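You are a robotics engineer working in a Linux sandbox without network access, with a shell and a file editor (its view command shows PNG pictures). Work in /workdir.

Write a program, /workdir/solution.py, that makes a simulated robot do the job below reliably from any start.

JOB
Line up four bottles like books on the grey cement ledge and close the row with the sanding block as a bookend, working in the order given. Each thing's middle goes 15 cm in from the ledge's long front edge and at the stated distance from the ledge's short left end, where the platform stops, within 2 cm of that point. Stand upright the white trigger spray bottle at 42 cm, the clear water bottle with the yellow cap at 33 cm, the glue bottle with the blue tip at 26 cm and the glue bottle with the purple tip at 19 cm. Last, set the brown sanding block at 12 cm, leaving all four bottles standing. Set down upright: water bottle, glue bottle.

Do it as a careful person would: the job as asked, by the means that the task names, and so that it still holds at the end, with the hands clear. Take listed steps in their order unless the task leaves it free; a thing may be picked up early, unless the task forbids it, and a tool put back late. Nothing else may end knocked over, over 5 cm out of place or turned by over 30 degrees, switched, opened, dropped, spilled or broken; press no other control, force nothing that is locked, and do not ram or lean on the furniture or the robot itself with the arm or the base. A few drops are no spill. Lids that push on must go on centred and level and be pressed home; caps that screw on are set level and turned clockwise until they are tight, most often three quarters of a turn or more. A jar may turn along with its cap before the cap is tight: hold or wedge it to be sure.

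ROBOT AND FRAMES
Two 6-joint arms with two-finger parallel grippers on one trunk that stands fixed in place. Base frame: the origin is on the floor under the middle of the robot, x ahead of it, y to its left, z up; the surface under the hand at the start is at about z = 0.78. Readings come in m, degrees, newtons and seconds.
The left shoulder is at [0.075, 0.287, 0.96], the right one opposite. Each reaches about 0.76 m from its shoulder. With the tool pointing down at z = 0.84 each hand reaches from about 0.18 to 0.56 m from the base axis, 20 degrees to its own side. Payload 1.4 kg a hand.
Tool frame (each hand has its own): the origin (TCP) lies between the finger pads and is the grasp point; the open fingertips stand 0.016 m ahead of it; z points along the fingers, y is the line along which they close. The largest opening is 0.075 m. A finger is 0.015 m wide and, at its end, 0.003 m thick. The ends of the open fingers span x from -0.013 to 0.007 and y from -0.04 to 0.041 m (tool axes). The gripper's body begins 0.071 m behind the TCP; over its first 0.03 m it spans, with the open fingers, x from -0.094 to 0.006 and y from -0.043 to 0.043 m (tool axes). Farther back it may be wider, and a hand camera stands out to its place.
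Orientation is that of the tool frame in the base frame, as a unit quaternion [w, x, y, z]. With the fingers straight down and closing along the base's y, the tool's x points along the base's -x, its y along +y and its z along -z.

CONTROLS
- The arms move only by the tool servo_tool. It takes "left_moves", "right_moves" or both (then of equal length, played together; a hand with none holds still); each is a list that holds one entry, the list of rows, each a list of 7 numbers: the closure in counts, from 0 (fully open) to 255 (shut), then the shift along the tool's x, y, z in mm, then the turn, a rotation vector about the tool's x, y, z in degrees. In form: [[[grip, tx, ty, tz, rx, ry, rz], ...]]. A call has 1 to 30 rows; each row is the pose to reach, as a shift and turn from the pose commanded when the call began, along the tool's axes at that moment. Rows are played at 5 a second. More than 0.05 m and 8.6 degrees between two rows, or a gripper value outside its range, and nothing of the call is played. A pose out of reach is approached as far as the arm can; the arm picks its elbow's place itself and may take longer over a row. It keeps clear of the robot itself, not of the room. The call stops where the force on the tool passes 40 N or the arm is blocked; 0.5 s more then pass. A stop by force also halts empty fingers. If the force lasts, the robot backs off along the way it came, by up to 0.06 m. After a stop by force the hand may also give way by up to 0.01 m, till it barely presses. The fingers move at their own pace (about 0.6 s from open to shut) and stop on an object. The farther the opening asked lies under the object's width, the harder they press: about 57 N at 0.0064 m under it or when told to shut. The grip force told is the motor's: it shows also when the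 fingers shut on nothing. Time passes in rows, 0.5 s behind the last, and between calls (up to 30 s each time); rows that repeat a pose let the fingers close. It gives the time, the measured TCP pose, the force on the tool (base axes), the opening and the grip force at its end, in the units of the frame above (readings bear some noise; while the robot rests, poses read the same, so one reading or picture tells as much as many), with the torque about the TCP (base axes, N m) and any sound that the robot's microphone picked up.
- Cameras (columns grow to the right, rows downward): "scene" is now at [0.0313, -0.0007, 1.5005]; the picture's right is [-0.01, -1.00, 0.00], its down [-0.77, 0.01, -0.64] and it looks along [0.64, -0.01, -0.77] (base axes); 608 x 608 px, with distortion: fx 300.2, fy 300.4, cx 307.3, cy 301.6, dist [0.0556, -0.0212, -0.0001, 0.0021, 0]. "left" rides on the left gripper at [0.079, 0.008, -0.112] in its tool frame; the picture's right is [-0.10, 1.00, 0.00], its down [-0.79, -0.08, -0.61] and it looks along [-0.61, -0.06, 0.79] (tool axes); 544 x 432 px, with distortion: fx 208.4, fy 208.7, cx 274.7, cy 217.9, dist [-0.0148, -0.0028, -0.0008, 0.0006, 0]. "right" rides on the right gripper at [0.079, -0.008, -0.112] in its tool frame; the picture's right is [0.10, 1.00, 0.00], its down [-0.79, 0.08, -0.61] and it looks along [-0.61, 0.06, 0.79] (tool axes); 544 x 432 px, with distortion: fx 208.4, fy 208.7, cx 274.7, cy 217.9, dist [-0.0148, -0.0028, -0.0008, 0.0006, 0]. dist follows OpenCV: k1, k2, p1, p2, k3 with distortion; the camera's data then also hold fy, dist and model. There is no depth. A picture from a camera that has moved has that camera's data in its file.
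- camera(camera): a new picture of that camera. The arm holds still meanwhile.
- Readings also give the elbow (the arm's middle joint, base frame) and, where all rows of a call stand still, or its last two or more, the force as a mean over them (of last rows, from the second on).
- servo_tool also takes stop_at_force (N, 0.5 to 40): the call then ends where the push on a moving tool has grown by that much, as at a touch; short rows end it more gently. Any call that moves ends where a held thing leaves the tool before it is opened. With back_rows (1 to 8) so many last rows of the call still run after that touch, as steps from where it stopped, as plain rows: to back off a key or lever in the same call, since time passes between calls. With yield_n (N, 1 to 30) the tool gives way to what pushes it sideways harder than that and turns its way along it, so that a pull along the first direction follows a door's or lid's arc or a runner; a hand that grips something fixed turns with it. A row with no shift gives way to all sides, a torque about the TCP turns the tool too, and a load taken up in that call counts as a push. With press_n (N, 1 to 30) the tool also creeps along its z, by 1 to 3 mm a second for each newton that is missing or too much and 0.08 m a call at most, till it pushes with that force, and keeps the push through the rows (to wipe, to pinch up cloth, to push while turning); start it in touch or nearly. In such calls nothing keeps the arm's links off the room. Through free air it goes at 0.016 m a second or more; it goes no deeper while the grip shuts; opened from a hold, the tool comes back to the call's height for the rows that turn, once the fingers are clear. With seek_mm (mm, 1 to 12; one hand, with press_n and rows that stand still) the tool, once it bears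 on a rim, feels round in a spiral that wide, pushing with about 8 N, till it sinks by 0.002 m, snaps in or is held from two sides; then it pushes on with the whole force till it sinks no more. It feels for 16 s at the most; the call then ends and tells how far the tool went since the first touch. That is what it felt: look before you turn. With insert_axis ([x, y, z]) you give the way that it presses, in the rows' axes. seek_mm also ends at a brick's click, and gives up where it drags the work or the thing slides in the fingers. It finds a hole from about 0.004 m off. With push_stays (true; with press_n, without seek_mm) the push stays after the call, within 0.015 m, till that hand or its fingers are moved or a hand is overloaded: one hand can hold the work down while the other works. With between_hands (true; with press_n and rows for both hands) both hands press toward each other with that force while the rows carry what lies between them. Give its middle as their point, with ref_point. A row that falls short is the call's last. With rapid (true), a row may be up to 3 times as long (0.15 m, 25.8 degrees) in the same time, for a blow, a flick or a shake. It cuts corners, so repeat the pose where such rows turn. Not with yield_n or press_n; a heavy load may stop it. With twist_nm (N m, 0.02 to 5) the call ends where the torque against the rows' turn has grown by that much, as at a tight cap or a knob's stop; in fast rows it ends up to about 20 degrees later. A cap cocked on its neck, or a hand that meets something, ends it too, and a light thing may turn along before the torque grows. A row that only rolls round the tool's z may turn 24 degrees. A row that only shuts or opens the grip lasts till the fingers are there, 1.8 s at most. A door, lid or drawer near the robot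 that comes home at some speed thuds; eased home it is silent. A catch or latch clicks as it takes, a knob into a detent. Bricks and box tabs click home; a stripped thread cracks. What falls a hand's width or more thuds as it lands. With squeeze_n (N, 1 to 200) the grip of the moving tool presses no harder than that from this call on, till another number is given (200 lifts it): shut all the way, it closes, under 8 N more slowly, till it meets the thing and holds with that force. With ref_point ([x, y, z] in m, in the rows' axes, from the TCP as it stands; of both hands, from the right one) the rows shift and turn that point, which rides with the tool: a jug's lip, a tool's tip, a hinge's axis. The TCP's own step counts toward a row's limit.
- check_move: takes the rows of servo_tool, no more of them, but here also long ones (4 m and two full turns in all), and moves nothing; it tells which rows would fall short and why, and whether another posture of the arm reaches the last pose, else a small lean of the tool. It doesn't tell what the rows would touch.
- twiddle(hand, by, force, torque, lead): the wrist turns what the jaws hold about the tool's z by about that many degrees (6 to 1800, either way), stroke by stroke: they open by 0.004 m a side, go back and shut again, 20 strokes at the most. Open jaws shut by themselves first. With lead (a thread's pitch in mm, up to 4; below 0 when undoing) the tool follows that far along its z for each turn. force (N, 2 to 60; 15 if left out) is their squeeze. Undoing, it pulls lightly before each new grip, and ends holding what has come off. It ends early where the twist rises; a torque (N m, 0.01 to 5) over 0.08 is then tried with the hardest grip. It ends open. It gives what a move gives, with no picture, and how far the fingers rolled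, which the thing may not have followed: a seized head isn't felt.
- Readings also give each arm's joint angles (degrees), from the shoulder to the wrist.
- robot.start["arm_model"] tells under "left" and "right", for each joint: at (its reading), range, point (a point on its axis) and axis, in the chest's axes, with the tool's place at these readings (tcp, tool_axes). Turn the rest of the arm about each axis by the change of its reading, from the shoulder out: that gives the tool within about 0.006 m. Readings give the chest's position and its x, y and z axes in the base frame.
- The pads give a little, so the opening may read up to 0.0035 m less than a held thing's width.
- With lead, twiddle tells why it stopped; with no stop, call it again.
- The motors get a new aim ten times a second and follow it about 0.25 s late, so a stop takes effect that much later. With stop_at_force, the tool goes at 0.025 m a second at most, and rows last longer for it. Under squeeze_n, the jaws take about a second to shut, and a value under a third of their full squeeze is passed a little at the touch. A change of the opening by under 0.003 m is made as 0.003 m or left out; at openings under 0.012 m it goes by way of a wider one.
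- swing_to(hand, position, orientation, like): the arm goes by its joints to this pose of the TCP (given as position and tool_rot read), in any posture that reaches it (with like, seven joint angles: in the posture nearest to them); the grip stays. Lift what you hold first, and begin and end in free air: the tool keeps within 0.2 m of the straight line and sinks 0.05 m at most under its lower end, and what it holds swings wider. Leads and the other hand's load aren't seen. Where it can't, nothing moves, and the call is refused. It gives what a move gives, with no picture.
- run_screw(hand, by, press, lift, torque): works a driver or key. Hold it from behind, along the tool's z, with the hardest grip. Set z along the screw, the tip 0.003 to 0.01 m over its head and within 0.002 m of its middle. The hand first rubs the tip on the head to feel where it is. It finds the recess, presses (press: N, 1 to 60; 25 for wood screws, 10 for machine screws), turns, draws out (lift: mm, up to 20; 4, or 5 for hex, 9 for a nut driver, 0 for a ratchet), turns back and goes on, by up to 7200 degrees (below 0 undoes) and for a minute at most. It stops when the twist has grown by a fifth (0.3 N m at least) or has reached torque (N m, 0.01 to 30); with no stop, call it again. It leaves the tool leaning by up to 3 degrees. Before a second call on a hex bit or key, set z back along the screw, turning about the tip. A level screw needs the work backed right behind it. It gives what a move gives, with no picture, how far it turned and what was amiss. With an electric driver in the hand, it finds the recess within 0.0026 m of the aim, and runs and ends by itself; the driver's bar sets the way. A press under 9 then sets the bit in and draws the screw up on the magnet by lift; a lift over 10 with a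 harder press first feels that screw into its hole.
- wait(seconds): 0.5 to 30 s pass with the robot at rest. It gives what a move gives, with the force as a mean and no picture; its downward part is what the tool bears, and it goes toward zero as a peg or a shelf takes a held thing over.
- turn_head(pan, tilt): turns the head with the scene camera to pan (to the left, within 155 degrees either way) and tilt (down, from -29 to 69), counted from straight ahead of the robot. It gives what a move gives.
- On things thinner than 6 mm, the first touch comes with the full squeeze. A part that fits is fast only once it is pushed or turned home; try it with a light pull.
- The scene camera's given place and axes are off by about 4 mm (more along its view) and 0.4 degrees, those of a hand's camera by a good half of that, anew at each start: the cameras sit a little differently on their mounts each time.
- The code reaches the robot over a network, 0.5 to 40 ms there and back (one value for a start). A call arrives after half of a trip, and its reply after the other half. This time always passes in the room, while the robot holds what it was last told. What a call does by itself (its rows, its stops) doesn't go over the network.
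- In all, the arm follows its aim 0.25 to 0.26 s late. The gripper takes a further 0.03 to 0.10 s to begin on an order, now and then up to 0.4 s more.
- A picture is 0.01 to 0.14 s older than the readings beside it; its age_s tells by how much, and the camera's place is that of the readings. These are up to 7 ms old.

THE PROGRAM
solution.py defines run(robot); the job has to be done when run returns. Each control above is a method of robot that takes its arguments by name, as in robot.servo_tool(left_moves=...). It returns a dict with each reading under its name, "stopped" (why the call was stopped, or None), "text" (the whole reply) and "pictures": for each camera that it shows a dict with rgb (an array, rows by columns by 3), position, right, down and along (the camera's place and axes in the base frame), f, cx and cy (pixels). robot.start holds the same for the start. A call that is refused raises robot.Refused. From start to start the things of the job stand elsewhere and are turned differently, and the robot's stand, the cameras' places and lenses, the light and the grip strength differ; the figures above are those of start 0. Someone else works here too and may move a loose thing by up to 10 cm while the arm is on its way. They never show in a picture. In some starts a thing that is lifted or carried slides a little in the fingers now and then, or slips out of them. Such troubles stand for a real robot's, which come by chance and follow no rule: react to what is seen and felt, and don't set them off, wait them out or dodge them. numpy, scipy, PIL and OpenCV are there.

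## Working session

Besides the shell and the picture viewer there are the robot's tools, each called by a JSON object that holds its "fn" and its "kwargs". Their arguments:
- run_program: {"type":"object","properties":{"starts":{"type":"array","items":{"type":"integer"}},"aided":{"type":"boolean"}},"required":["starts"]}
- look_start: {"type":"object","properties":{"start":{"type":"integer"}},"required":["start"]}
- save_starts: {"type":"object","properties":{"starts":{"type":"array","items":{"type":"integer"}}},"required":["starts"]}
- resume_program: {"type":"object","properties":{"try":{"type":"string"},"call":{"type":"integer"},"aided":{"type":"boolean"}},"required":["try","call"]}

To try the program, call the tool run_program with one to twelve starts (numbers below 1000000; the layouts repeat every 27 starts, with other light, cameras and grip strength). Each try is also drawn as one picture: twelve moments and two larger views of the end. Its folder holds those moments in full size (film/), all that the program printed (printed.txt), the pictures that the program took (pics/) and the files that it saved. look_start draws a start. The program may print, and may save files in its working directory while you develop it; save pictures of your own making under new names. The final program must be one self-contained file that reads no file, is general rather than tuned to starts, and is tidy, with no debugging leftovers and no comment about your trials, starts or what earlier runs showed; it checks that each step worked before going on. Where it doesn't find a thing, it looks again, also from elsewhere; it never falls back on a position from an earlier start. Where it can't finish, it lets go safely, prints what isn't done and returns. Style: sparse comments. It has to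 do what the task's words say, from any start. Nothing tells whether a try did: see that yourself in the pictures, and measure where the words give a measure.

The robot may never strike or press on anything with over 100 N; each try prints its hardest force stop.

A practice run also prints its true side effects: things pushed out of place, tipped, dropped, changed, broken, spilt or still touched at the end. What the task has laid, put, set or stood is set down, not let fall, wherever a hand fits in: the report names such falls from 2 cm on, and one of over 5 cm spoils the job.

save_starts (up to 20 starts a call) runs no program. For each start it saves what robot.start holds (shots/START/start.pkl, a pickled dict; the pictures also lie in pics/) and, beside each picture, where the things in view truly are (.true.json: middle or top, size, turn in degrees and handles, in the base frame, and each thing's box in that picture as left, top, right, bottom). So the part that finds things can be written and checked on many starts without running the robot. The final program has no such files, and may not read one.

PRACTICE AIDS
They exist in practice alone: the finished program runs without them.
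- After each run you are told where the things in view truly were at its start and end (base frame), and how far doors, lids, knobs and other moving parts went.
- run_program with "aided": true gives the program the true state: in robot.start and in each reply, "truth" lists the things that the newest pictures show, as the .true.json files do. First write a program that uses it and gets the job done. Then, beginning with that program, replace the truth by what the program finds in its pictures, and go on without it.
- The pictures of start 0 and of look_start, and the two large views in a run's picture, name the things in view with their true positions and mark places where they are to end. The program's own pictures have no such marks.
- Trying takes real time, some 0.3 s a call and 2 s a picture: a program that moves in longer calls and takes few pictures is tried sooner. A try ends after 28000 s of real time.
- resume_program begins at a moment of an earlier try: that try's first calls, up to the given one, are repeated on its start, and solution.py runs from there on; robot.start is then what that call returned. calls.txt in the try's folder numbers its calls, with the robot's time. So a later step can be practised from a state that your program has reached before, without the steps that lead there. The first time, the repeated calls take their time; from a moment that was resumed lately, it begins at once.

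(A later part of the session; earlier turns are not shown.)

View /workdir/v/a.png

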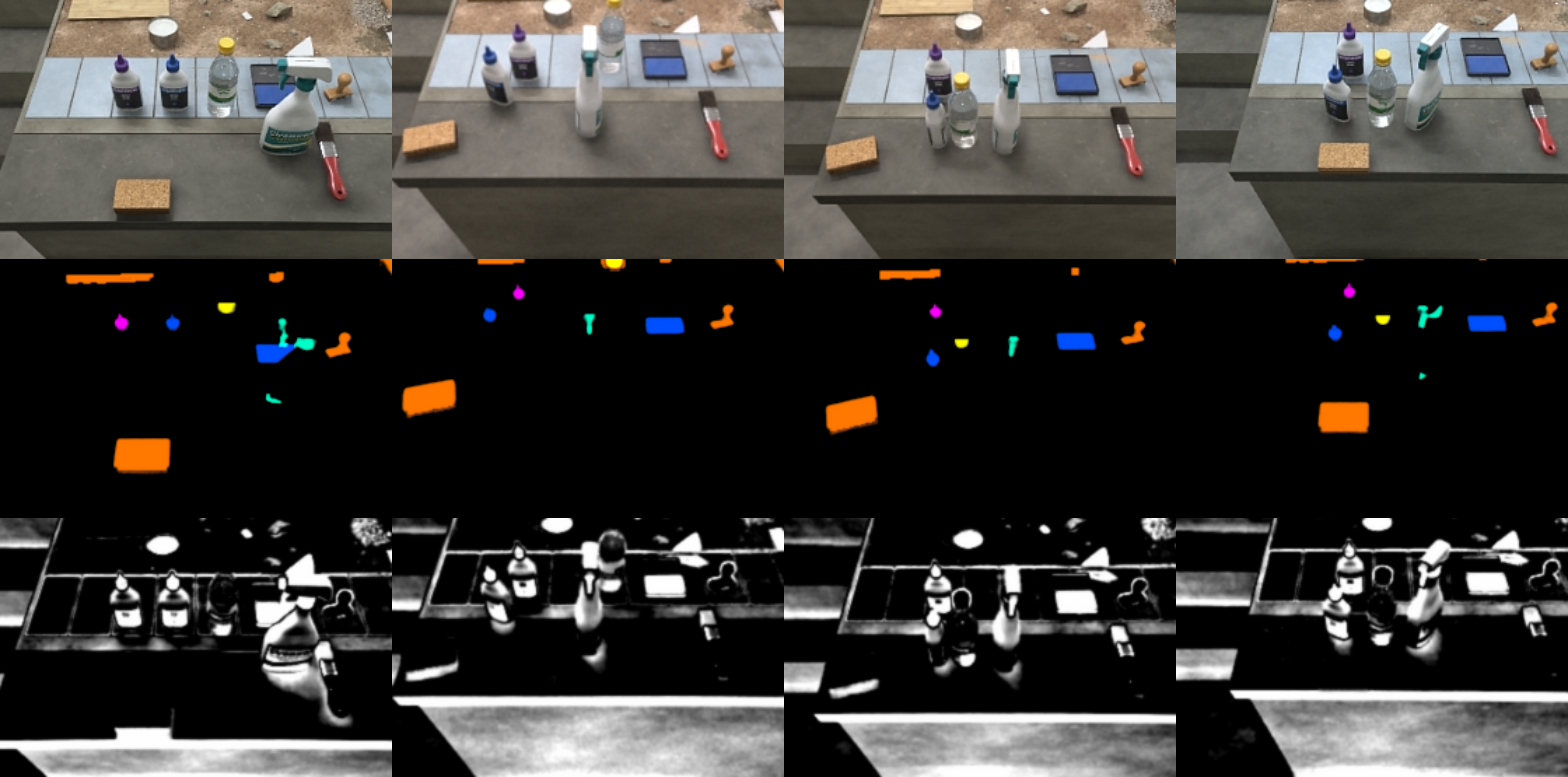

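```bash
cd /workdir; ls; ls src; wc -l src/*; cat src/a_head.py src/b_shapes.py
```

```text
D.pkl
L1.pkl
L2.pkl
dev.py
exp1.py
exp2.py
lst.py
mont.py
o1
o2
parts
pics
runs
shots
solution.py
spy.py
src
start0
t1.py
t10.py
t2.py
t3.py
t4.py
t5.py
t6.py
t7.py
t8.py
t9.py
v
vis.py
a_head.py
b_shapes.py
c_plan.py
d_view.py
e_arm.py
   32 src/a_head.py
   98 src/b_shapes.py
  321 src/c_plan.py
  108 src/d_view.py
  128 src/e_arm.py
  687 total
"""Lines up four bottles and a sanding block on the ledge. Metres, degrees, base frame."""
from collections import namedtuple

import cv2
import numpy as np
from scipy import ndimage, optimize, sparse
from scipy.interpolate import BSpline
from scipy.sparse.csgraph import dijkstra
from scipy.spatial.transform import Rotation

TOP = 0.78
ROW_DEPTH = 0.15
ROW = {'spray': 0.42, 'water': 0.33, 'blue': 0.26, 'purple': 0.19, 'block': 0.12}
TITLE = {'spray': 'spray bottle', 'water': 'water bottle', 'blue': 'blue-tipped glue bottle',
         'purple': 'purple-tipped glue bottle', 'block': 'sanding block'}
LIFT = 0.02
RANDOM = np.random.default_rng(0)


class Trouble(Exception):
    pass


def wrap(angle, period=360):
    return (angle + period / 2) % period - period / 2


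def about_z(angle):
    c, s = np.cos(np.radians(angle)), np.sin(np.radians(angle))
    return np.stack([c, -s, 0 * c, s, c, 0 * c, 0 * c, 0 * c, 0 * c + 1], -1).reshape(np.shape(angle) + (3, 3))


# ---------------------------------------------------------------- the things

# A way to hold a thing: TCP height, its shift toward the wrist, the tool's pitch from straight down,
# its headings counted from the thing's long axis, the width gripped, the opening and length of the way in.
Hold = namedtuple('Hold', 'z back pitch headings width opening way')

SPACING = {'body': 0.45, 'cork': 0.22}


class Solid:
    """Pieces of (squareness, shift, rings); a ring is (height, half length, half width, paint) in cm."""
    CELL = 0.004
    LOW = np.array([-0.16, 0.0, -0.02])

    def __init__(self, pieces, balls, period, holds):
        self.pieces, self.period, self.holds = pieces, period, holds
        self.balls = np.array(balls) / 100
        x, y, z = (np.mgrid[:81, :41, :101] * self.CELL + self.LOW[:, None, None, None]) * 100
        inside = np.zeros(x.shape, bool)
        for power, shift, rings in pieces:
            zs, a, b = np.array([r[:3] for r in rings]).T
            a, b = np.interp(z, zs, a) + 0.15, np.interp(z, zs, b) + 0.15
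            inside |= (z >= zs[0] - 0.2) & (z <= zs[-1] + 0.2) & (np.abs((x - shift) / a) ** power + (y / b) ** power <= 1)
        edt = ndimage.distance_transform_edt
        self.field = ((edt(~inside) - edt(inside)) * self.CELL).astype(np.float32)
        self.skin = {}
        for power, shift, rings in pieces:
            rings = [(rings[0][0], 0.01, 0.01, rings[0][3])] * (rings[0][0] > 0) + rings + [(rings[-1][0], 0.01, 0.01, None)]
            for low, high in zip(rings, rings[1:]):
                if low[3]:
                    patch = self.band(power, shift, low[:3], high[:3], SPACING.get(low[3], 0.13))
                    self.skin[low[3]] = np.vstack([self.skin.get(low[3], patch[:0]), patch])
        self.skin = {paint: RANDOM.permutation(patch) for paint, patch in self.skin.items()}

    @staticmethod
    def band(power, shift, low, high, spacing):
        """Evenly spread surface points between two rings, each with its normal scaled by its area."""
        size = np.maximum(low, high)[1:]
        outline = about_z(np.linspace(0, 360, 241))[:, :2, 0]
        outline /= (np.abs(outline) ** power).sum(1, keepdims=True) ** (1 / power)
        arc = np.r_[0, np.cumsum(np.linalg.norm(np.diff(outline * size, axis=0), axis=1))]
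        count = int(arc[-1] * np.linalg.norm(np.subtract(high, low)) / spacing ** 2) + 12

        def at(s, t):
            z, a, b = (np.array(low) + t[:, None] * np.subtract(high, low)).T
            x, y = (np.interp(s % 1 * arc[-1], arc, v) for v in outline.T)
            return np.stack([shift + a * x, b * y, z], -1) / 100

        s, t = np.arange(count) * 0.618034, (np.arange(count) + 0.5) / count
        normals = np.cross(at(s + 1e-3, t) - at(s - 1e-3, t), at(s, t + 1e-3) - at(s, t - 1e-3)) / 4e-6 / count
        return np.c_[at(s, t), normals]

    def distance(self, points, pose):
        x, y = points[..., 0] - pose[0], points[..., 1] - pose[1]
        near = (x * x + y * y < 0.159 ** 2) & (points[..., 2] < TOP + 0.37)
        x, y, z = x[near], y[near], np.maximum(points[..., 2][near] - TOP, 0)
        c, s = np.cos(np.radians(pose[2])), np.sin(np.radians(pose[2]))
        cell = [((v - low) / self.CELL + 0.5).astype(int) for v, low in zip((c * x + s * y, np.abs(c * y - s * x), z), self.LOW)]
        out = np.full(near.shape, 0.1, np.float32)
        out[near] = self.field[tuple(cell)]
        return out


def glue_bottle(tint):
    rings = [(0, 3.2, 2.0, 'body'), (0.9, 3.3, 2.1, 'body'),
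             (9.7, 3.3, 2.1, 'body'), (11.3, 2.7, 1.9, 'body'), (13.0, 1.2, 1.2, None), (13.2, 1.4, 1.4, tint),
             (14.8, 1.4, 1.4, tint), (14.9, 0.65, 0.65, tint), (17.5, 0.28, 0.28, tint)]
    balls = [(x, 0, z, 2.2) for x in (-1.2, 1.2) for z in (1, 8)]
    holds = [Hold(0.14 + 0.005 * np.cos(np.radians(p)), 0, p, range(0, 180, 15), 0.028, 0.054, 0.07) for p in (35, 50, 65, 78)]
    return Solid([(2.3, 0, rings)], balls, 180, holds)


SOLID = {
    'spray': Solid(
        [(2.4, 0, [(0, 5.1, 2.7, 'body'), (1, 5.3, 2.9, 'body'), (10.5, 5.3, 2.9, 'body'),
                   (14, 4.0, 2.4, 'body'), (18.5, 1.35, 1.35, 'body'), (20.8, 1.35, 1.35, None),
                   (20.9, 1.6, 1.6, 'teal'), (23, 1.6, 1.6, None), (23.8, 1.1, 1.1, None)]),
         (6, 0.25, [(23.8, 4.15, 1.25, 'body'), (27, 4.15, 1.25, 'body')]),
         (4, 5.1, [(25.3, 0.7, 0.8, 'teal'), (26.9, 0.7, 0.8, 'teal')]),
         (3, 3.9, [(20.4, 0.5, 0.6, 'teal'), (23.8, 0.5, 0.6, 'teal')])],
        [(x, 0, z, 3) for x in (-2.5, 0, 2.5) for z in (1, 9)] + [(x, 0, 24, 1.8) for x in (-2.5, 1, 4.3)], 360,
        [Hold(0.252, 0, p, (0, 180), 0.025, 0.06, 0.09) for p in (35, 50, 62)] + [Hold(0.252, 0, 78, (0,), 0.025, 0.06, 0.09),
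         Hold(0.203, 0, 82, (-105, -90, -75, 75, 90, 105), 0.03, 0.044, 0.055)]),
    'water': Solid(
        [(2, 0, [(0, 3.0, 3.0, None), (0.8, 3.2, 3.2, None), 
                 (12.5, 3.2, 3.2, None), (19.3, 1.25, 1.25, None), (20.3, 1.4, 1.4, None), (20.35, 1.6, 1.6, 'yellow'),
                 (21.65, 1.6, 1.6, 'yellow')])],
        [(0, 0, z, 3.2) for z in (1, 7, 12.5)], 15,
        [Hold(0.203 + 0.004 * np.cos(np.radians(p)), 0, p, (0,), 0.032, 0.058, 0.07) for p in (35, 50, 65, 78)]),
    'blue': glue_bottle('blue'),
    'purple': glue_bottle('purple'),
    'block': Solid(
        [(14, 0, [(0, 5.5, 3.1, 'cork'), (3, 5.5, 3.1, 'cork')])],
        [(x, y, 1.5, 1.5) for x in (-4.1, 0, 4.1) for y in (-1.7, 1.7)], 180,
        [Hold(0.021, 0.015, p, (0,), 0.062, 0.075, 0.06) for p in (15, 28, 40)]),
}
```

```bash
cd /workdir; cat src/c_plan.py
```

```text
# ---------------------------------------------------------------- the arms' geometry
# A hand's pose is (x, y, z, heading, pitch); a thing's pose is (x, y, yaw).

BASE = {'left': np.array([0.06, 0.3, 0.96]), 'right': np.array([0.06, -0.3, 0.96])}
PARK = {'left': np.array([0.25, 0.45, 1.12, 30, 45]), 'right': np.array([0.25, -0.48, 1.12, -30, 45])}
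SHOULDER, UPPER_ARM, FOREARM, FOREARM_BEND, LINK = 0.02, 0.264, 0.2523, 0.24, 0.074
WRIST = np.array([-0.0442, 0.0, -0.1665])
JOINT_LOW, JOINT_HIGH = np.array([-110, -70, 20, -88, -82, -118]), np.array([110, 118, 175, 88, 82, 118])
FINGER_BALLS = np.array([(0, 0, 1.1, 0.6), (-0.3, 0, -0.6, 0.9), (-0.8, 0.1, -2.4, 1.4), (-3, 0.6, -3.4, 1.1),
                         (-0.8, 1.1, -5.2, 1.6), (-3.6, 1.1, -5.5, 1.6), (-6.2, 1.2, -5.8, 1.4), (-8.3, 1.4, -6.4, 1.1)]) / 100
BODY_BALLS = np.array([(x, y, -8.3, 1.7) for x in (-7.9, -4.4, -0.9) for y in (-2.8, 2.8)] +
                      [(-7.9, 0, -8.3, 1.7), (-0.9, 0, -8.3, 1.7), (-4.4, 0, -11, 3.2), (-4.4, 0, -14, 3.2), (-4.4, 0, -17.5, 3.8),
                       (1, 0, -13, 1.6), (4.2, 0, -13, 1.6), (8.3, 0, -12.4, 2.3)]) / 100
ARM_RADII = [0.042] * 3 + [0.04] * 6
BAD = 30


def tool_axes(pose):
    h, p = np.radians(pose[..., 3]), np.radians(pose[..., 4])
    ch, sh, cp, sp = np.cos(h), np.sin(h), np.cos(p), np.sin(p)
    return np.stack([-cp * ch, -sh, sp * ch, -cp * sh, ch, sp * sh, -sp, 0 * h, -cp], -1).reshape(h.shape + (3, 3))


def posture(hand, p, axes):
    """Joint angles, the stretch of the arm, and points along it."""
    wrist = p + axes @ WRIST
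    w = wrist - BASE[hand]
    swing = np.arctan2(w[..., 1], w[..., 0])
    c, s, z = np.cos(swing), np.sin(swing), axes[..., 2]

    def way(angle):
        return np.stack([np.sin(angle) * c, np.sin(angle) * s, np.cos(angle)], -1)

    dip = np.pi / 2 - np.arctan2(z[..., 2], z[..., 0] * c + z[..., 1] * s)
    side = np.arcsin(np.clip(z[..., 1] * c - z[..., 0] * s, -1, 1))
    r, h = np.hypot(w[..., 0], w[..., 1]) - SHOULDER - LINK * np.sin(dip), w[..., 2] - LINK * np.cos(dip)
    stretch = np.hypot(r, h)
    bend = np.arccos(np.clip((stretch ** 2 - UPPER_ARM ** 2 - FOREARM ** 2) / (2 * UPPER_ARM * FOREARM), -1, 1))
    lean = np.arctan2(r, h) - np.arctan2(FOREARM * np.sin(bend), UPPER_ARM + FOREARM * np.cos(bend))
    normal = way(dip + np.pi / 2)
    roll = np.arctan2((normal * axes[..., 1]).sum(-1), (normal * axes[..., 0]).sum(-1))
    joints = np.stack([swing, lean, bend + FOREARM_BEND, dip - lean - bend - FOREARM_BEND, side, roll], -1)
    elbow = BASE[hand] + SHOULDER * way(0 * c + np.pi / 2) + UPPER_ARM * way(lean)
    knee = wrist - LINK * way(dip)
    points = [wrist - 0.02 * normal, wrist - 0.055 * normal] + [knee + (elbow - knee) * t for t in np.linspace(0, 1, 7)]
    return np.degrees(joints), stretch, np.stack(points, -2)


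def arm_balls(p, axes, arm_points, opening):
    finger = FINGER_BALLS + [0, opening / 2, 0, 0]
    balls = np.vstack([finger, finger * [1, -1, 1, 1], BODY_BALLS])
    centres = p[..., None, :] + balls[:, :3] @ np.swapaxes(axes, -1, -2)
    return np.concatenate([centres, arm_points], -2), np.r_[balls[:, 3], ARM_RADII]


def thing_balls(name, poses):
    balls = SOLID[name].balls
    centres = balls[:, :3] @ about_z(-poses[..., 2]) + [0, 0, TOP + LIFT / 2]
    centres[..., :2] += poses[..., None, :2]
    return centres, balls[:, 3]


def squeeze(slack, comfort, least):
    """Cost of too little slack: none above comfort, 6 at the least, and soon BAD below it."""
    x = np.maximum(comfort - slack, 0) / (comfort - least)
    return 6 * x ** 2 + 150 * np.maximum(x - 1, 0)


# ---------------------------------------------------------------- planning

class Room:
    """What is in the way: the ledge, the robot's plate, the things, and a map of low clutter."""

    def __init__(self, corner, things, clutter=None):
        self.corner, self.things, self.clutter = corner, dict(things), clutter

    def without(self, *names):
        return Room(self.corner, {k: v for k, v in self.things.items() if k not in names}, self.clutter)

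    def having(self, things):
        return Room(self.corner, {**self.things, **things}, self.clutter)

    def gap(self, centres, radii):
        gap = np.full(centres.shape[:-1], 0.1, np.float32)
        for name, pose in self.things.items():
            gap = np.minimum(gap, SOLID[name].distance(centres, pose))
        return (gap - radii).min(-1)

    def arm_cost(self, hand, poses, opening):
        axes = tool_axes(poses)
        joints, stretch, arm = posture(hand, poses[..., :3], axes)
        slack = np.minimum(joints - JOINT_LOW, JOINT_HIGH - joints).min(-1)
        cost = np.array(squeeze(slack, 16, 5) + squeeze(-stretch, -0.465, -0.503))
        ok = cost < 5 * BAD
        centres, radii = arm_balls(poses[ok][:, :3], axes[ok], arm[ok], opening)
        x, y, z = np.moveaxis(centres, -1, 0)
        ledge = np.maximum(z - TOP, np.maximum(self.corner[0] - x, y - self.corner[1])) - radii
        ledge[:, :2 * len(FINGER_BALLS)] += 0.02
        plate = np.maximum(x - 0.16, z - 0.895) - radii
        gap = np.minimum(self.gap(centres, radii), np.minimum(ledge, plate).min(-1))
        cost[ok] += squeeze(gap, 0.035, 0.01)
        return cost

    def thing_cost(self, name, poses):
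        centres, radii = thing_balls(name, poses)
        inward = np.minimum(poses[..., 0] - self.corner[0], self.corner[1] - poses[..., 1])
        cost = squeeze(self.gap(centres, radii), 0.03, -0.002 if name == 'block' else 0.006) + squeeze(inward, 0.075, 0.015)
        if self.clutter is not None:
            cost += self.clutter.cost(centres[..., SOLID[name].balls[:, 2] < 0.02, :], radii[0])
        return cost

    def grasp_cost(self, hand, poses, hold):
        way = np.stack([backed_off(poses, d) for d in (0, hold.way / 2, hold.way)])
        return self.arm_cost(hand, way, hold.opening).max(0)


def backed_off(pose, distance):
    out = np.array(pose, float)
    out[..., :3] -= distance * tool_axes(out)[..., 2]
    return out


def grasp_pose(hold, x, y, heading):
    h = np.radians(heading)
    return np.stack(np.broadcast_arrays(x - hold.back * np.cos(h), y - hold.back * np.sin(h), TOP + hold.z, heading, hold.pitch), -1)


def path_length(paths):
    steps = np.diff(paths, axis=-2)
    return np.sqrt((steps[..., :3] ** 2).sum(-1) + ((steps[..., 3:] * 0.002) ** 2).sum(-1))


def route(cost, knots, spread, tries=60, rounds=10):
    """Bends a spline between the first and last knot into free space; gives it and its cost along the way."""
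    n = len(knots)
    basis = BSpline.design_matrix(np.linspace(0, 1, 36), np.r_[0, 0, np.linspace(0, 1, n - 1), 1, 1], 2).toarray()
    for scale in np.geomspace(1, 0.12, rounds):
        noise = ndimage.gaussian_filter1d(RANDOM.normal(size=(tries,) + knots.shape), 0.7, axis=1) * spread * scale
        noise[0] = noise[:, 0] = noise[:, -1] = 0
        paths = basis @ (knots + noise)
        costs = cost(paths)
        total = (path_length(paths) * (2 + costs[:, 1:] + costs[:, :-1])).sum(-1) + 0.1 * costs.max(-1)
        best = total.argmin()
        knots = knots + noise[best]
        if costs[best].max() == 0 and best == 0:
            break
    return paths[best], costs[best]


Move = namedtuple('Move', 'name hand hold turn path cost')


class Carries:
    """All low carries of one thing on a lattice of places and headings, for each hand and hold."""
    STEP = 0.015
    HEADINGS = np.arange(-120, 121, 15)

    def __init__(self, room, name, anchor):
        self.name, self.solid, self.room = name, SOLID[name], room.without(name)
        front, left = room.corner
        self.x = anchor[0] + self.STEP * np.arange(np.ceil((front + 0.02 - anchor[0]) / self.STEP), (front + 0.49 - anchor[0]) / self.STEP)
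        self.y = anchor[1] + self.STEP * np.arange(np.ceil((left - 0.74 - anchor[1]) / self.STEP), (left - 0.03 - anchor[1]) / self.STEP)
        self.yaws = np.arange(0, self.solid.period, 15)
        self.places = np.stack(np.meshgrid(self.x, self.y, self.yaws, indexing='ij'), -1)
        self.standing = self.room.thing_cost(name, self.places)
        self.nodes = np.stack(np.meshgrid(self.x, self.y, self.HEADINGS, indexing='ij'), -1)
        index = np.arange(self.nodes[..., 0].size).reshape(self.nodes.shape[:3])
        pairs = [(index[1:], index[:-1], 1), (index[:, 1:], index[:, :-1], 1), (index[..., 1:], index[..., :-1], 1.5),
                 (index[1:, 1:], index[:-1, :-1], 1.41), (index[1:, :-1], index[:-1, 1:], 1.41)]
        self.edges = [np.concatenate([np.broadcast_to(p[k], p[0].shape).ravel() for p in pairs]) for k in range(3)]
        self.tables = {}

    def yaw_index(self, yaw):
        return np.round(yaw / 15).astype(int) % len(self.yaws)

    def table(self, hand, hold):
        if (hand, hold) not in self.tables:
            poses = grasp_pose(hold, *np.moveaxis(self.nodes, -1, 0))
            carry = self.room.arm_cost(hand, poses + [0, 0, LIFT, 0, 0], hold.width)
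            grasp = np.full(carry.shape, np.inf)
            spots = carry < BAD
            spots[1::2] = spots[:, 1::2] = False
            grasp[spots] = self.room.grasp_cost(hand, poses[spots], hold)
            self.tables[hand, hold] = carry, grasp
        return self.tables[hand, hold]

    def ends(self, hand, hold, turn, pose, period):
        """The headings at which the thing can be held at this pose, and their costs."""
        miss = wrap(pose[2] + turn - self.HEADINGS, period) * (period > 15)
        cost = self.room.grasp_cost(hand, grasp_pose(hold, pose[0], pose[1], self.HEADINGS + miss), hold)
        return self.HEADINGS + miss, np.where((miss >= -7.5) & (miss < 7.5) & (cost < BAD), cost, np.inf)

    def cell(self, pose):
        return np.abs(self.x - pose[0]).argmin(), np.abs(self.y - pose[1]).argmin()

    def spread(self, pose, period):
        """For each way to hold the thing at this pose: the cost of carrying it from there to every node."""
        shape, size = self.nodes.shape[:3], self.nodes[..., 0].size
        sources = np.ravel_multi_index((*self.cell(pose), np.arange(len(self.HEADINGS))), shape)
        found = []
        for hand in BASE:
            for hold in self.solid.holds:
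                for turn in hold.headings:
                    headings, start = self.ends(hand, hold, turn, pose, period)
                    usable = np.isfinite(start)
                    if not usable.any():
                        continue
                    cost = (self.table(hand, hold)[0] + self.standing[..., self.yaw_index(self.HEADINGS - turn)]).ravel()
                    cost[sources[usable]] = np.minimum(cost[sources[usable]], BAD - 1)
                    a, b, length = self.edges
                    free = (cost[a] < BAD) & (cost[b] < BAD)
                    a, b = a[free], b[free]
                    weights = length[free] * self.STEP * (5 + 5 * (cost[a] + cost[b]))
                    graph = sparse.csr_matrix((np.r_[weights, weights, start[usable] + 1e-6],
                                               (np.r_[a, b, np.full(usable.sum(), size)], np.r_[b, a, sources[usable]])), (size + 1,) * 2)
                    total, before = dijkstra(graph, indices=size, return_predecessors=True)
                    found.append((hand, hold, turn, headings, total[:-1].reshape(shape), before))
        return found

    def set_down_costs(self, found):
        """The least cost of ending such a carry at each place and yaw."""
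        best = np.full(self.standing.shape, np.inf)
        for hand, hold, turn, _, total, _ in found:
            cost = total + self.table(hand, hold)[1]
            for k, yaw in enumerate(self.yaw_index(self.HEADINGS - turn)):
                best[..., yaw] = np.minimum(best[..., yaw], cost[..., k])
        return best + self.standing

    def best_move(self, found, start, goal, period):
        i, j = self.cell(goal)
        options = []
        for hand, hold, turn, headings, total, before in found:
            ends, cost = self.ends(hand, hold, turn, goal, period)
            k = (cost + total[i, j]).argmin()
            options.append((cost[k] + total[i, j, k], len(options), k, ends[k]))
        if not options or np.isinf(min(options)[0]):
            return None
        cost, which, k, heading = min(options)
        hand, hold, turn, headings, total, before = found[which]
        trail = [np.ravel_multi_index((i, j, k), total.shape)]
        while before[trail[-1]] != total.size:
            trail.append(before[trail[-1]])
        inner = self.nodes.reshape(-1, 3)[trail[-2:0:-1]]
        path = np.vstack([[*start[:2], headings[trail[-1] % len(headings)]], inner, [*goal[:2], heading]])
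        return Move(self.name, hand, hold, turn, path, cost)


def swept(moves):
    """Balls that fill the space which these moves need."""
    out = [np.zeros((0, 4))]
    for m in moves:
        path = np.vstack([m.path[::2], m.path[-1]])
        poses = grasp_pose(m.hold, *path.T)
        poses = np.vstack([poses, backed_off(poses[[0, -1]], m.hold.way)])
        axes = tool_axes(poses)
        for centres, radii in (arm_balls(poses[:, :3], axes, posture(m.hand, poses[:, :3], axes)[2], m.hold.opening),
                               thing_balls(m.name, path - [0, 0, m.turn])):
            out.append(np.c_[centres.reshape(-1, 3), np.tile(radii, len(centres))])
    return np.vstack(out)


class Planner:
    """Chooses the next carry: to the row, to a place for a new grip, or out of the way."""
    PER_MOVE, STUCK = 4, 150

    def __init__(self, goals):
        self.goals, self.known = goals, {}

    def study(self, room, name):
        key = (name, *[(k, *np.round(v / [0.004, 0.004, 4])) for k, v in sorted(room.things.items())])
            if len(self.known) > 24:
                self.known.pop(next(iter(self.known)))
            carries, start, period = Carries(room, name, self.goals[name]), room.things[name], SOLID[name].period
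            outward, homeward = carries.spread(start, period), carries.spread(self.goals[name], min(period, 180))
            self.known[key] = carries, outward, carries.set_down_costs(outward), carries.set_down_costs(homeward), {}

    def deliver(self, room, name):
        """The cost and the one or two moves that bring a thing to its goal."""
        carries, outward, there, back, answer = self.study(room, name)
        if not answer:
            start, goal, period = room.things[name], self.goals[name], SOLID[name].period
            moves = [carries.best_move(outward, start, goal, min(period, 180))]
            cost = moves[0].cost if moves[0] else np.inf
            if (there + back).min() + self.PER_MOVE < cost:
                spot = carries.places.reshape(-1, 3)[(there + back).argmin()]
                cost = (there + back).min() + self.PER_MOVE
                moves = [carries.best_move(outward, start, spot, period),
                         carries.best_move(carries.spread(spot, period), spot, goal, min(period, 180))]
            answer['plan'] = (cost + self.PER_MOVE, moves) if all(moves) and cost < self.STUCK else (self.STUCK, [])
        return answer['plan']

    def ahead(self, room, names):
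        return room.having({n: self.goals[n] for n in names})

    def schedule(self, room, names):
        return [self.deliver(self.ahead(room, names[:i]), n) for i, n in enumerate(names)]

    def next_move(self, room, todo):
        plans = self.schedule(room, todo)
        best = sum(cost for cost, _ in plans) - 2, (plans[0][1] or [None])[0]
        for i, name in enumerate(todo):
            later = sum(cost for cost, _ in plans[i + 1:])
            if i == 0 or later + (i + 2) * (self.PER_MOVE + 3) > best[0]:
                continue
            earlier = self.schedule(room.without(name), todo[:i])
            carries, outward, there, _, _ = self.study(room, name)
            cost = (there + self.study(self.ahead(room, todo[:i]), name)[3]).ravel()
            cost += later + sum(c for c, _ in earlier) + 2 * self.PER_MOVE
            balls = swept([m for _, moves in earlier for m in moves])
            for k in np.argsort(cost)[:1500]:
                if cost[k] >= best[0]:
                    break
                spot = carries.places.reshape(-1, 3)[k]
                total = cost[k] + 2 * squeeze((SOLID[name].distance(balls[:, :3], spot) - balls[:, 3]).min(initial=1), 0.04, 0.01)
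                if total < best[0]:
                    best = total, carries.best_move(outward, room.things[name], spot, SOLID[name].period)
        return best[1]
```

```bash
cd /workdir; cat src/d_view.py src/e_arm.py
```

```text
# ---------------------------------------------------------------- seeing

# Each paint as hue, its leeway, and the least saturation.
PAINTS = {'blue': (215, 14, 0.5), 'purple': (275, 22, 0.35), 'yellow': (46, 10, 0.62), 'teal': (178, 22, 0.42), 'cork': (29, 10, 0.38)}


class View:
    """A picture and its camera."""

    def __init__(self, picture):
        self.rgb = np.ascontiguousarray(picture['rgb'], np.uint8)
        self.p = np.array(picture['position'], float)
        u, _, vt = np.linalg.svd(np.array([picture['right'], picture['down'], picture['along']], float).T)
        self.axes = u @ vt
        self.f = np.array([picture['f'], picture.get('fy', picture['f'])], float)
        self.c = np.array([picture['cx'], picture['cy']], float)
        self.dist = np.array(picture.get('dist', [0] * 5), float)
        self.hidden = np.zeros(self.rgb.shape[:2], np.uint8)
        self.maps, self.far = {}, self.p[2] > 1.35
        image = self.rgb.astype(np.float32)
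        plain = image[(np.ptp(image, axis=-1) < 0.25 * image.max(-1)) & (image.min(-1) > 60) & (image.max(-1) < 245)]
        cast = np.median(plain / plain.mean(-1, keepdims=True), axis=0) if len(plain) > 500 else 1
        self.image = image / (cast / np.array([1.03, 1.0, 0.96])).astype(np.float32)

    def project(self, points):
        q = (points - self.p) @ self.axes
        depth = np.maximum(q[..., 2], 1e-3)
        x, y = q[..., 0] / depth, q[..., 1] / depth
        k1, k2, p1, p2, k3 = self.dist
        r2 = np.minimum(x * x + y * y, 3.5)
        g = 1 + r2 * (k1 + r2 * (k2 + r2 * k3))
        return np.stack([x * g + 2 * p1 * x * y + p2 * (r2 + 2 * x * x), y * g + p1 * (r2 + 2 * y * y) + 2 * p2 * x * y], -1) * self.f + self.c

    def sample(self, image, points):
        uv = self.project(points).astype(np.float32).reshape(-1, points.shape[-2], 2)
        values = [cv2.remap(image, part, None, cv2.INTER_LINEAR) for part in np.array_split(uv, len(uv) // 30000 + 1)]
        return np.concatenate(values).reshape(points.shape[:-1] + image.shape[2:])

    def turn(self, rotation, about):
        self.p, self.axes = about + rotation @ (self.p - about), rotation @ self.axes

    def hide(self, centres, radii):
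        for centre, radius in zip(centres, radii):
            ray = centre - self.p
            if ray @ self.axes[:, 2] > 0.8 * radius and np.linalg.norm(ray) > 1.1 * radius:
                a = np.linalg.svd(ray[None])[2][1:] * radius / np.sqrt(1 - radius ** 2 / (ray @ ray))
                rim = centre + about_z(np.arange(0, 360, 30))[:, :2, 0] @ a
                cv2.fillConvexPoly(self.hidden, cv2.convexHull(self.project(rim).clip(-2000, 2000).astype(np.int32)), 1)

    def paint(self, name):
        """From -1 to 1: how surely each pixel has this paint; 0 where the robot is in the way."""
        if name not in self.maps:
            hue, saturation, value = cv2.split(cv2.cvtColor(cv2.GaussianBlur(self.image, (0, 0), 0.7), cv2.COLOR_RGB2HSV))
            if name == 'body':
                share = self.bottle_share(hue, saturation, value)
            else:
                centre, leeway, least = PAINTS[name]
                core = (np.abs(wrap(hue - centre)) < leeway) & (saturation > least) & (saturation * value > 14)
                core = ndimage.binary_opening(core, np.ones((2, 2)))
                chroma = self.image @ np.cos(np.radians(centre - np.array([0, 120, 240]))).astype(np.float32)
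                full = cv2.dilate(cv2.GaussianBlur(chroma, (0, 0), 0.7) * core, np.ones((5, 5)))
                share = np.where(full > 0, np.clip(chroma / (full + 1e-3), 0, 1), 0)
                share = np.maximum(np.clip(1.6 * share - 0.22, 0, 1), ndimage.binary_erosion(ndimage.binary_closing(core), iterations=2))
            unknown = (self.hidden > 0) & ((value < 75) if name != 'body' else True)
            unknown |= (self.hidden > 0) & (share < 0.5) & self.far
            self.maps[name] = cv2.GaussianBlur(np.where(unknown & ((share < 0.5) | (name == 'body')), 0, 2 * share - 1).astype(np.float32), (0, 0), 0.6)
        return self.maps[name]

    def bottle_share(self, hue, saturation, value):
        """White plastic, dark labels and strong print, as against grey cement and pale blue tiles."""
        grey = np.median(self.sample(value, np.mgrid[0.42:0.5:0.01, -0.3:0.3:0.02, TOP:TOP + 0.01].reshape(3, -1).T))
        warm = (self.image[..., 0] - self.image[..., 2]) / (value + 10)
        white = np.clip((value / grey - 1.15) / 0.35, 0, 1) * np.clip((warm + 0.07) / 0.06, 0, 1) * np.clip((0.26 - warm) / 0.08, 0, 1)
        dark = np.clip((0.72 - value / grey) / 0.25, 0, 1)
        return np.maximum.reduce([white, dark, np.clip((saturation - 0.28) / 0.15, 0, 1) * (hue > 100) * (hue < 300)])

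    def edges(self):
        """Each straight edge as the normal of its plane through the camera, and its length in pixels."""
        lens = np.array([[self.f[0], 0, self.c[0]], [0, self.f[1], self.c[1]], [0, 0, 1]])
        grey = cv2.GaussianBlur(np.sqrt(self.rgb.mean(-1, dtype=np.float32) / 255) * 255, (0, 0), 0.7)
        grey = np.clip((cv2.undistort(grey, lens, self.dist) - 40) * 1.25, 0, 255).astype(np.uint8)
        usable = cv2.erode(cv2.undistort(1 - self.hidden, lens, self.dist), np.ones((9, 9)), borderValue=0)
        found = cv2.createLineSegmentDetector(cv2.LSD_REFINE_STD, 0.7, 0.6, 0.8).detect(grey)[0]
        ends = np.zeros((0, 2, 2)) if found is None else found.reshape(-1, 2, 2).astype(float)
        length, middle = np.linalg.norm(ends[:, 0] - ends[:, 1], axis=1), ends.mean(1).astype(int)
        keep = (length > 14) & (usable[middle[:, 1].clip(0, len(grey) - 1), middle[:, 0].clip(0, grey.shape[1] - 1)] > 0)
        rays = np.concatenate([(ends[keep] - self.c) / self.f, np.ones((keep.sum(), 2, 1))], -1) @ self.axes.T
        normals = np.cross(rays[:, 0], rays[:, 1])
        return normals / np.linalg.norm(normals, axis=1, keepdims=True), length[keep]

    def misalignment(self, doubt):
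        """The small turn that lines the picture's edges up with the room's axes, and its covariance."""
        normals, length = self.edges()
        noise, doubt = np.radians(0.25) + 0.25 / length, np.radians(doubt)
        steps = np.linspace(-2.2, 2.2, 17) * doubt
        turns = np.stack(np.meshgrid(steps, steps, steps), -1).reshape(-1, 3)
        miss = np.abs(Rotation.from_rotvec(turns).as_matrix() @ normals.T).min(1) / noise
        turn = turns[((np.sqrt(length) / (1 + (miss / 1.5) ** 2)).sum(-1) - 2 * (turns ** 2).sum(-1) / doubt ** 2).argmax()]
        for _ in range(12):
            turned = Rotation.from_rotvec(turn).apply(normals)
            axis = np.abs(turned).argmin(1)
            miss, slope = turned[np.arange(len(axis)), axis], np.cross(turned, np.eye(3)[axis])
            weight = 1 / noise ** 2 / (1 + (miss / noise / 1.5) ** 2) ** 2
            covariance = np.linalg.inv(slope.T @ (slope * weight[:, None]) + np.eye(3) / doubt ** 2)
            turn = turn - covariance @ (slope.T @ (weight * miss) + turn / doubt ** 2)
        return turn, covariance


# ---------------------------------------------------------------- moving

GIVE = np.degrees(1 / np.array([80, 80, 80, 10, 10, 10]))
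DRAG = np.array([0.2, 0.5, 0.35, 0.26, 0.2, 0.28])


def tool_at(hand, joints):
    swing, lean, bend, nod, side, roll = np.radians(np.moveaxis(joints, -1, 0))[..., None]
    out, up = np.concatenate([np.cos(swing), np.sin(swing), 0 * swing], -1), np.array([0, 0, 1])

    def way(angle):
        return np.sin(angle) * out + np.cos(angle) * up

    dip = lean + bend + nod
    wrist = BASE[hand] + SHOULDER * out + UPPER_ARM * way(lean) + FOREARM * way(lean + bend - FOREARM_BEND) + LINK * way(dip)
    z, normal = way(dip) * np.cos(side) + np.cross(up, out) * np.sin(side), way(dip + np.pi / 2)
    x = normal * np.cos(roll) - np.cross(z, normal) * np.sin(roll)
    axes = np.stack([x, np.cross(z, x), z], -1)
    return wrist - axes @ WRIST, axes


def sag(hand, joints):
    """How far each joint gives per newton hanging from the tool."""
    z = tool_at(hand, joints[..., None, :] + 0.01 * np.eye(7, 6))[0][..., 2]
    return (z[..., :6] - z[..., 6:]) / np.radians(0.01) * GIVE


class Arm:
    """One arm. Its joints are soft, so each is told to go ahead by what load and friction will take."""

    def __init__(self, robot, hand):
        self.robot, self.hand = robot, hand
        self.twist = np.eye(3)
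        self.trim, self.sense, self.load = np.zeros(6), np.zeros(6), 0.0
        self.grip, self.opening, self.stopped = 0, 0.075, None
        self.note(robot.start)
        self.resync()

    def note(self, reply):
        w, x, y, z = reply[self.hand + '_tool_rot']
        self.p, self.axes = np.array(reply[self.hand + '_position']), Rotation.from_quat([x, y, z, w]).as_matrix()
        self.joints = posture(self.hand, self.p, self.axes)[0]
        self.width, self.force = reply[self.hand + '_grip_width'], np.array(reply[self.hand + '_force'])

    def resync(self):
        true = self.axes @ self.twist
        self.pose = np.r_[self.p, np.degrees([np.arctan2(-true[0, 1], true[1, 1]), np.arctan2(-true[2, 0], -true[2, 2])])]
        self.aim, self.wanted = (self.p, self.axes), self.joints

    def joints_for(self, poses):
        return posture(self.hand, poses[..., :3], tool_axes(poses) @ self.twist.T)[0]

    def send(self, poses, load=None, **options):
        """Plays the poses as rows; a change of load or twist is blended in. False if the call was cut short."""
        share = np.linspace(0, 1, len(poses) + 1)[1:, None]
        joints = self.joints_for(poses) + (1 - share) * (self.wanted - self.joints_for(self.pose))
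        load = self.load if load is None else load
        ahead = self.trim + (self.load + share * (load - self.load)) * sag(self.hand, joints)
        for k, step in enumerate(np.diff(np.vstack([self.wanted, joints]), axis=0)):
            self.sense = np.clip(self.sense + step / 0.25, -1, 1)
            ahead[k] += DRAG * self.sense
        p, axes = tool_at(self.hand, joints + ahead)
        rows = np.c_[np.full(len(p), self.grip), (p - self.aim[0]) @ self.aim[1] * 1000,
                     Rotation.from_matrix(self.aim[1].T @ axes).as_rotvec(degrees=True)]
        reply = self.robot.servo_tool(**{self.hand + '_moves': [rows.round(3).tolist()]}, **options)
        self.note(reply)
        self.aim, self.pose, self.wanted, self.load = (p[-1], axes[-1]), poses[-1].copy(), joints[-1], load
        self.stopped = reply['stopped'] or next((key for key in reply if 'out of reach' in key), None)
        if self.stopped:
            self.resync()
        return not self.stopped

    def stay(self, rows=2, **options):
        return self.send(np.tile(self.pose, (rows, 1)), **options)

    def follow(self, path, step=0.036, turn=6.5, **options):
        path = np.vstack([self.pose, path])
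        change = np.diff(path, axis=0)
        clock = np.r_[0, np.cumsum(np.maximum(np.linalg.norm(change[:, :3], axis=1) / step,
                                              np.linalg.norm(change[:, 3:], axis=1) / turn) + 1e-6)]
        marks = np.linspace(0, clock[-1], int(clock[-1] / 26) + 2)
        for a, b in zip(marks, marks[1:]):
            n = np.arange(int(b - a) + 3)
            pace = np.cumsum(np.minimum(np.minimum(n + 1, len(n) - n), 3))
            times = a + (b - a) * pace / pace[-1]
            if not self.send(np.stack([np.interp(times, clock, v) for v in path.T], -1), **options):
                return False
        return True

    def weigh(self):
        """The load that the joints' lag shows."""
        give = sag(self.hand, self.joints)
        return self.load + (self.wanted - self.joints) @ give / (give @ give + 0.02)

    def settle(self, within=0.002, tries=3):
        for _ in range(tries):
            lag = self.wanted - self.joints
            if np.linalg.norm(self.pose[:3] - self.p) < within and np.abs(lag).max() < 0.8:
                break
            sense = np.clip(self.sense + lag / 0.4, -1, 1)
            self.trim = np.clip(self.trim + 0.7 * lag - 0.5 * DRAG * (sense - self.sense), -4, 4)
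            self.sense = sense
            if not self.stay():
                return False
        return True

    def open(self, opening, **options):
        self.opening, self.grip = opening, round(255 * (1 - opening / 0.075))
        self.stay(1, **options)

    def travel(self, room, target):
        """Takes the empty hand to the target by a free way."""
        def cost(poses):
            return room.arm_cost(self.hand, poses, self.opening)

        allowed = max(BAD, cost(np.stack([self.pose, target])).max() + 5)
        for rise in (0.05, 0.12, 0.0, 0.18, 0.08, 0.12):
            knots = np.linspace(self.pose, target, 6)
            knots[1:-1, 2] += rise
            path, costs = route(cost, knots, np.array([0.05, 0.05, 0.04, 18, 14]), 90, 14)
            if costs.max() < allowed:
                break
        else:
            raise Trouble(f'no free way for the {self.hand} hand')
        if not self.follow(path):
            raise Trouble(f'the {self.hand} hand was stopped: {self.stopped}')
```

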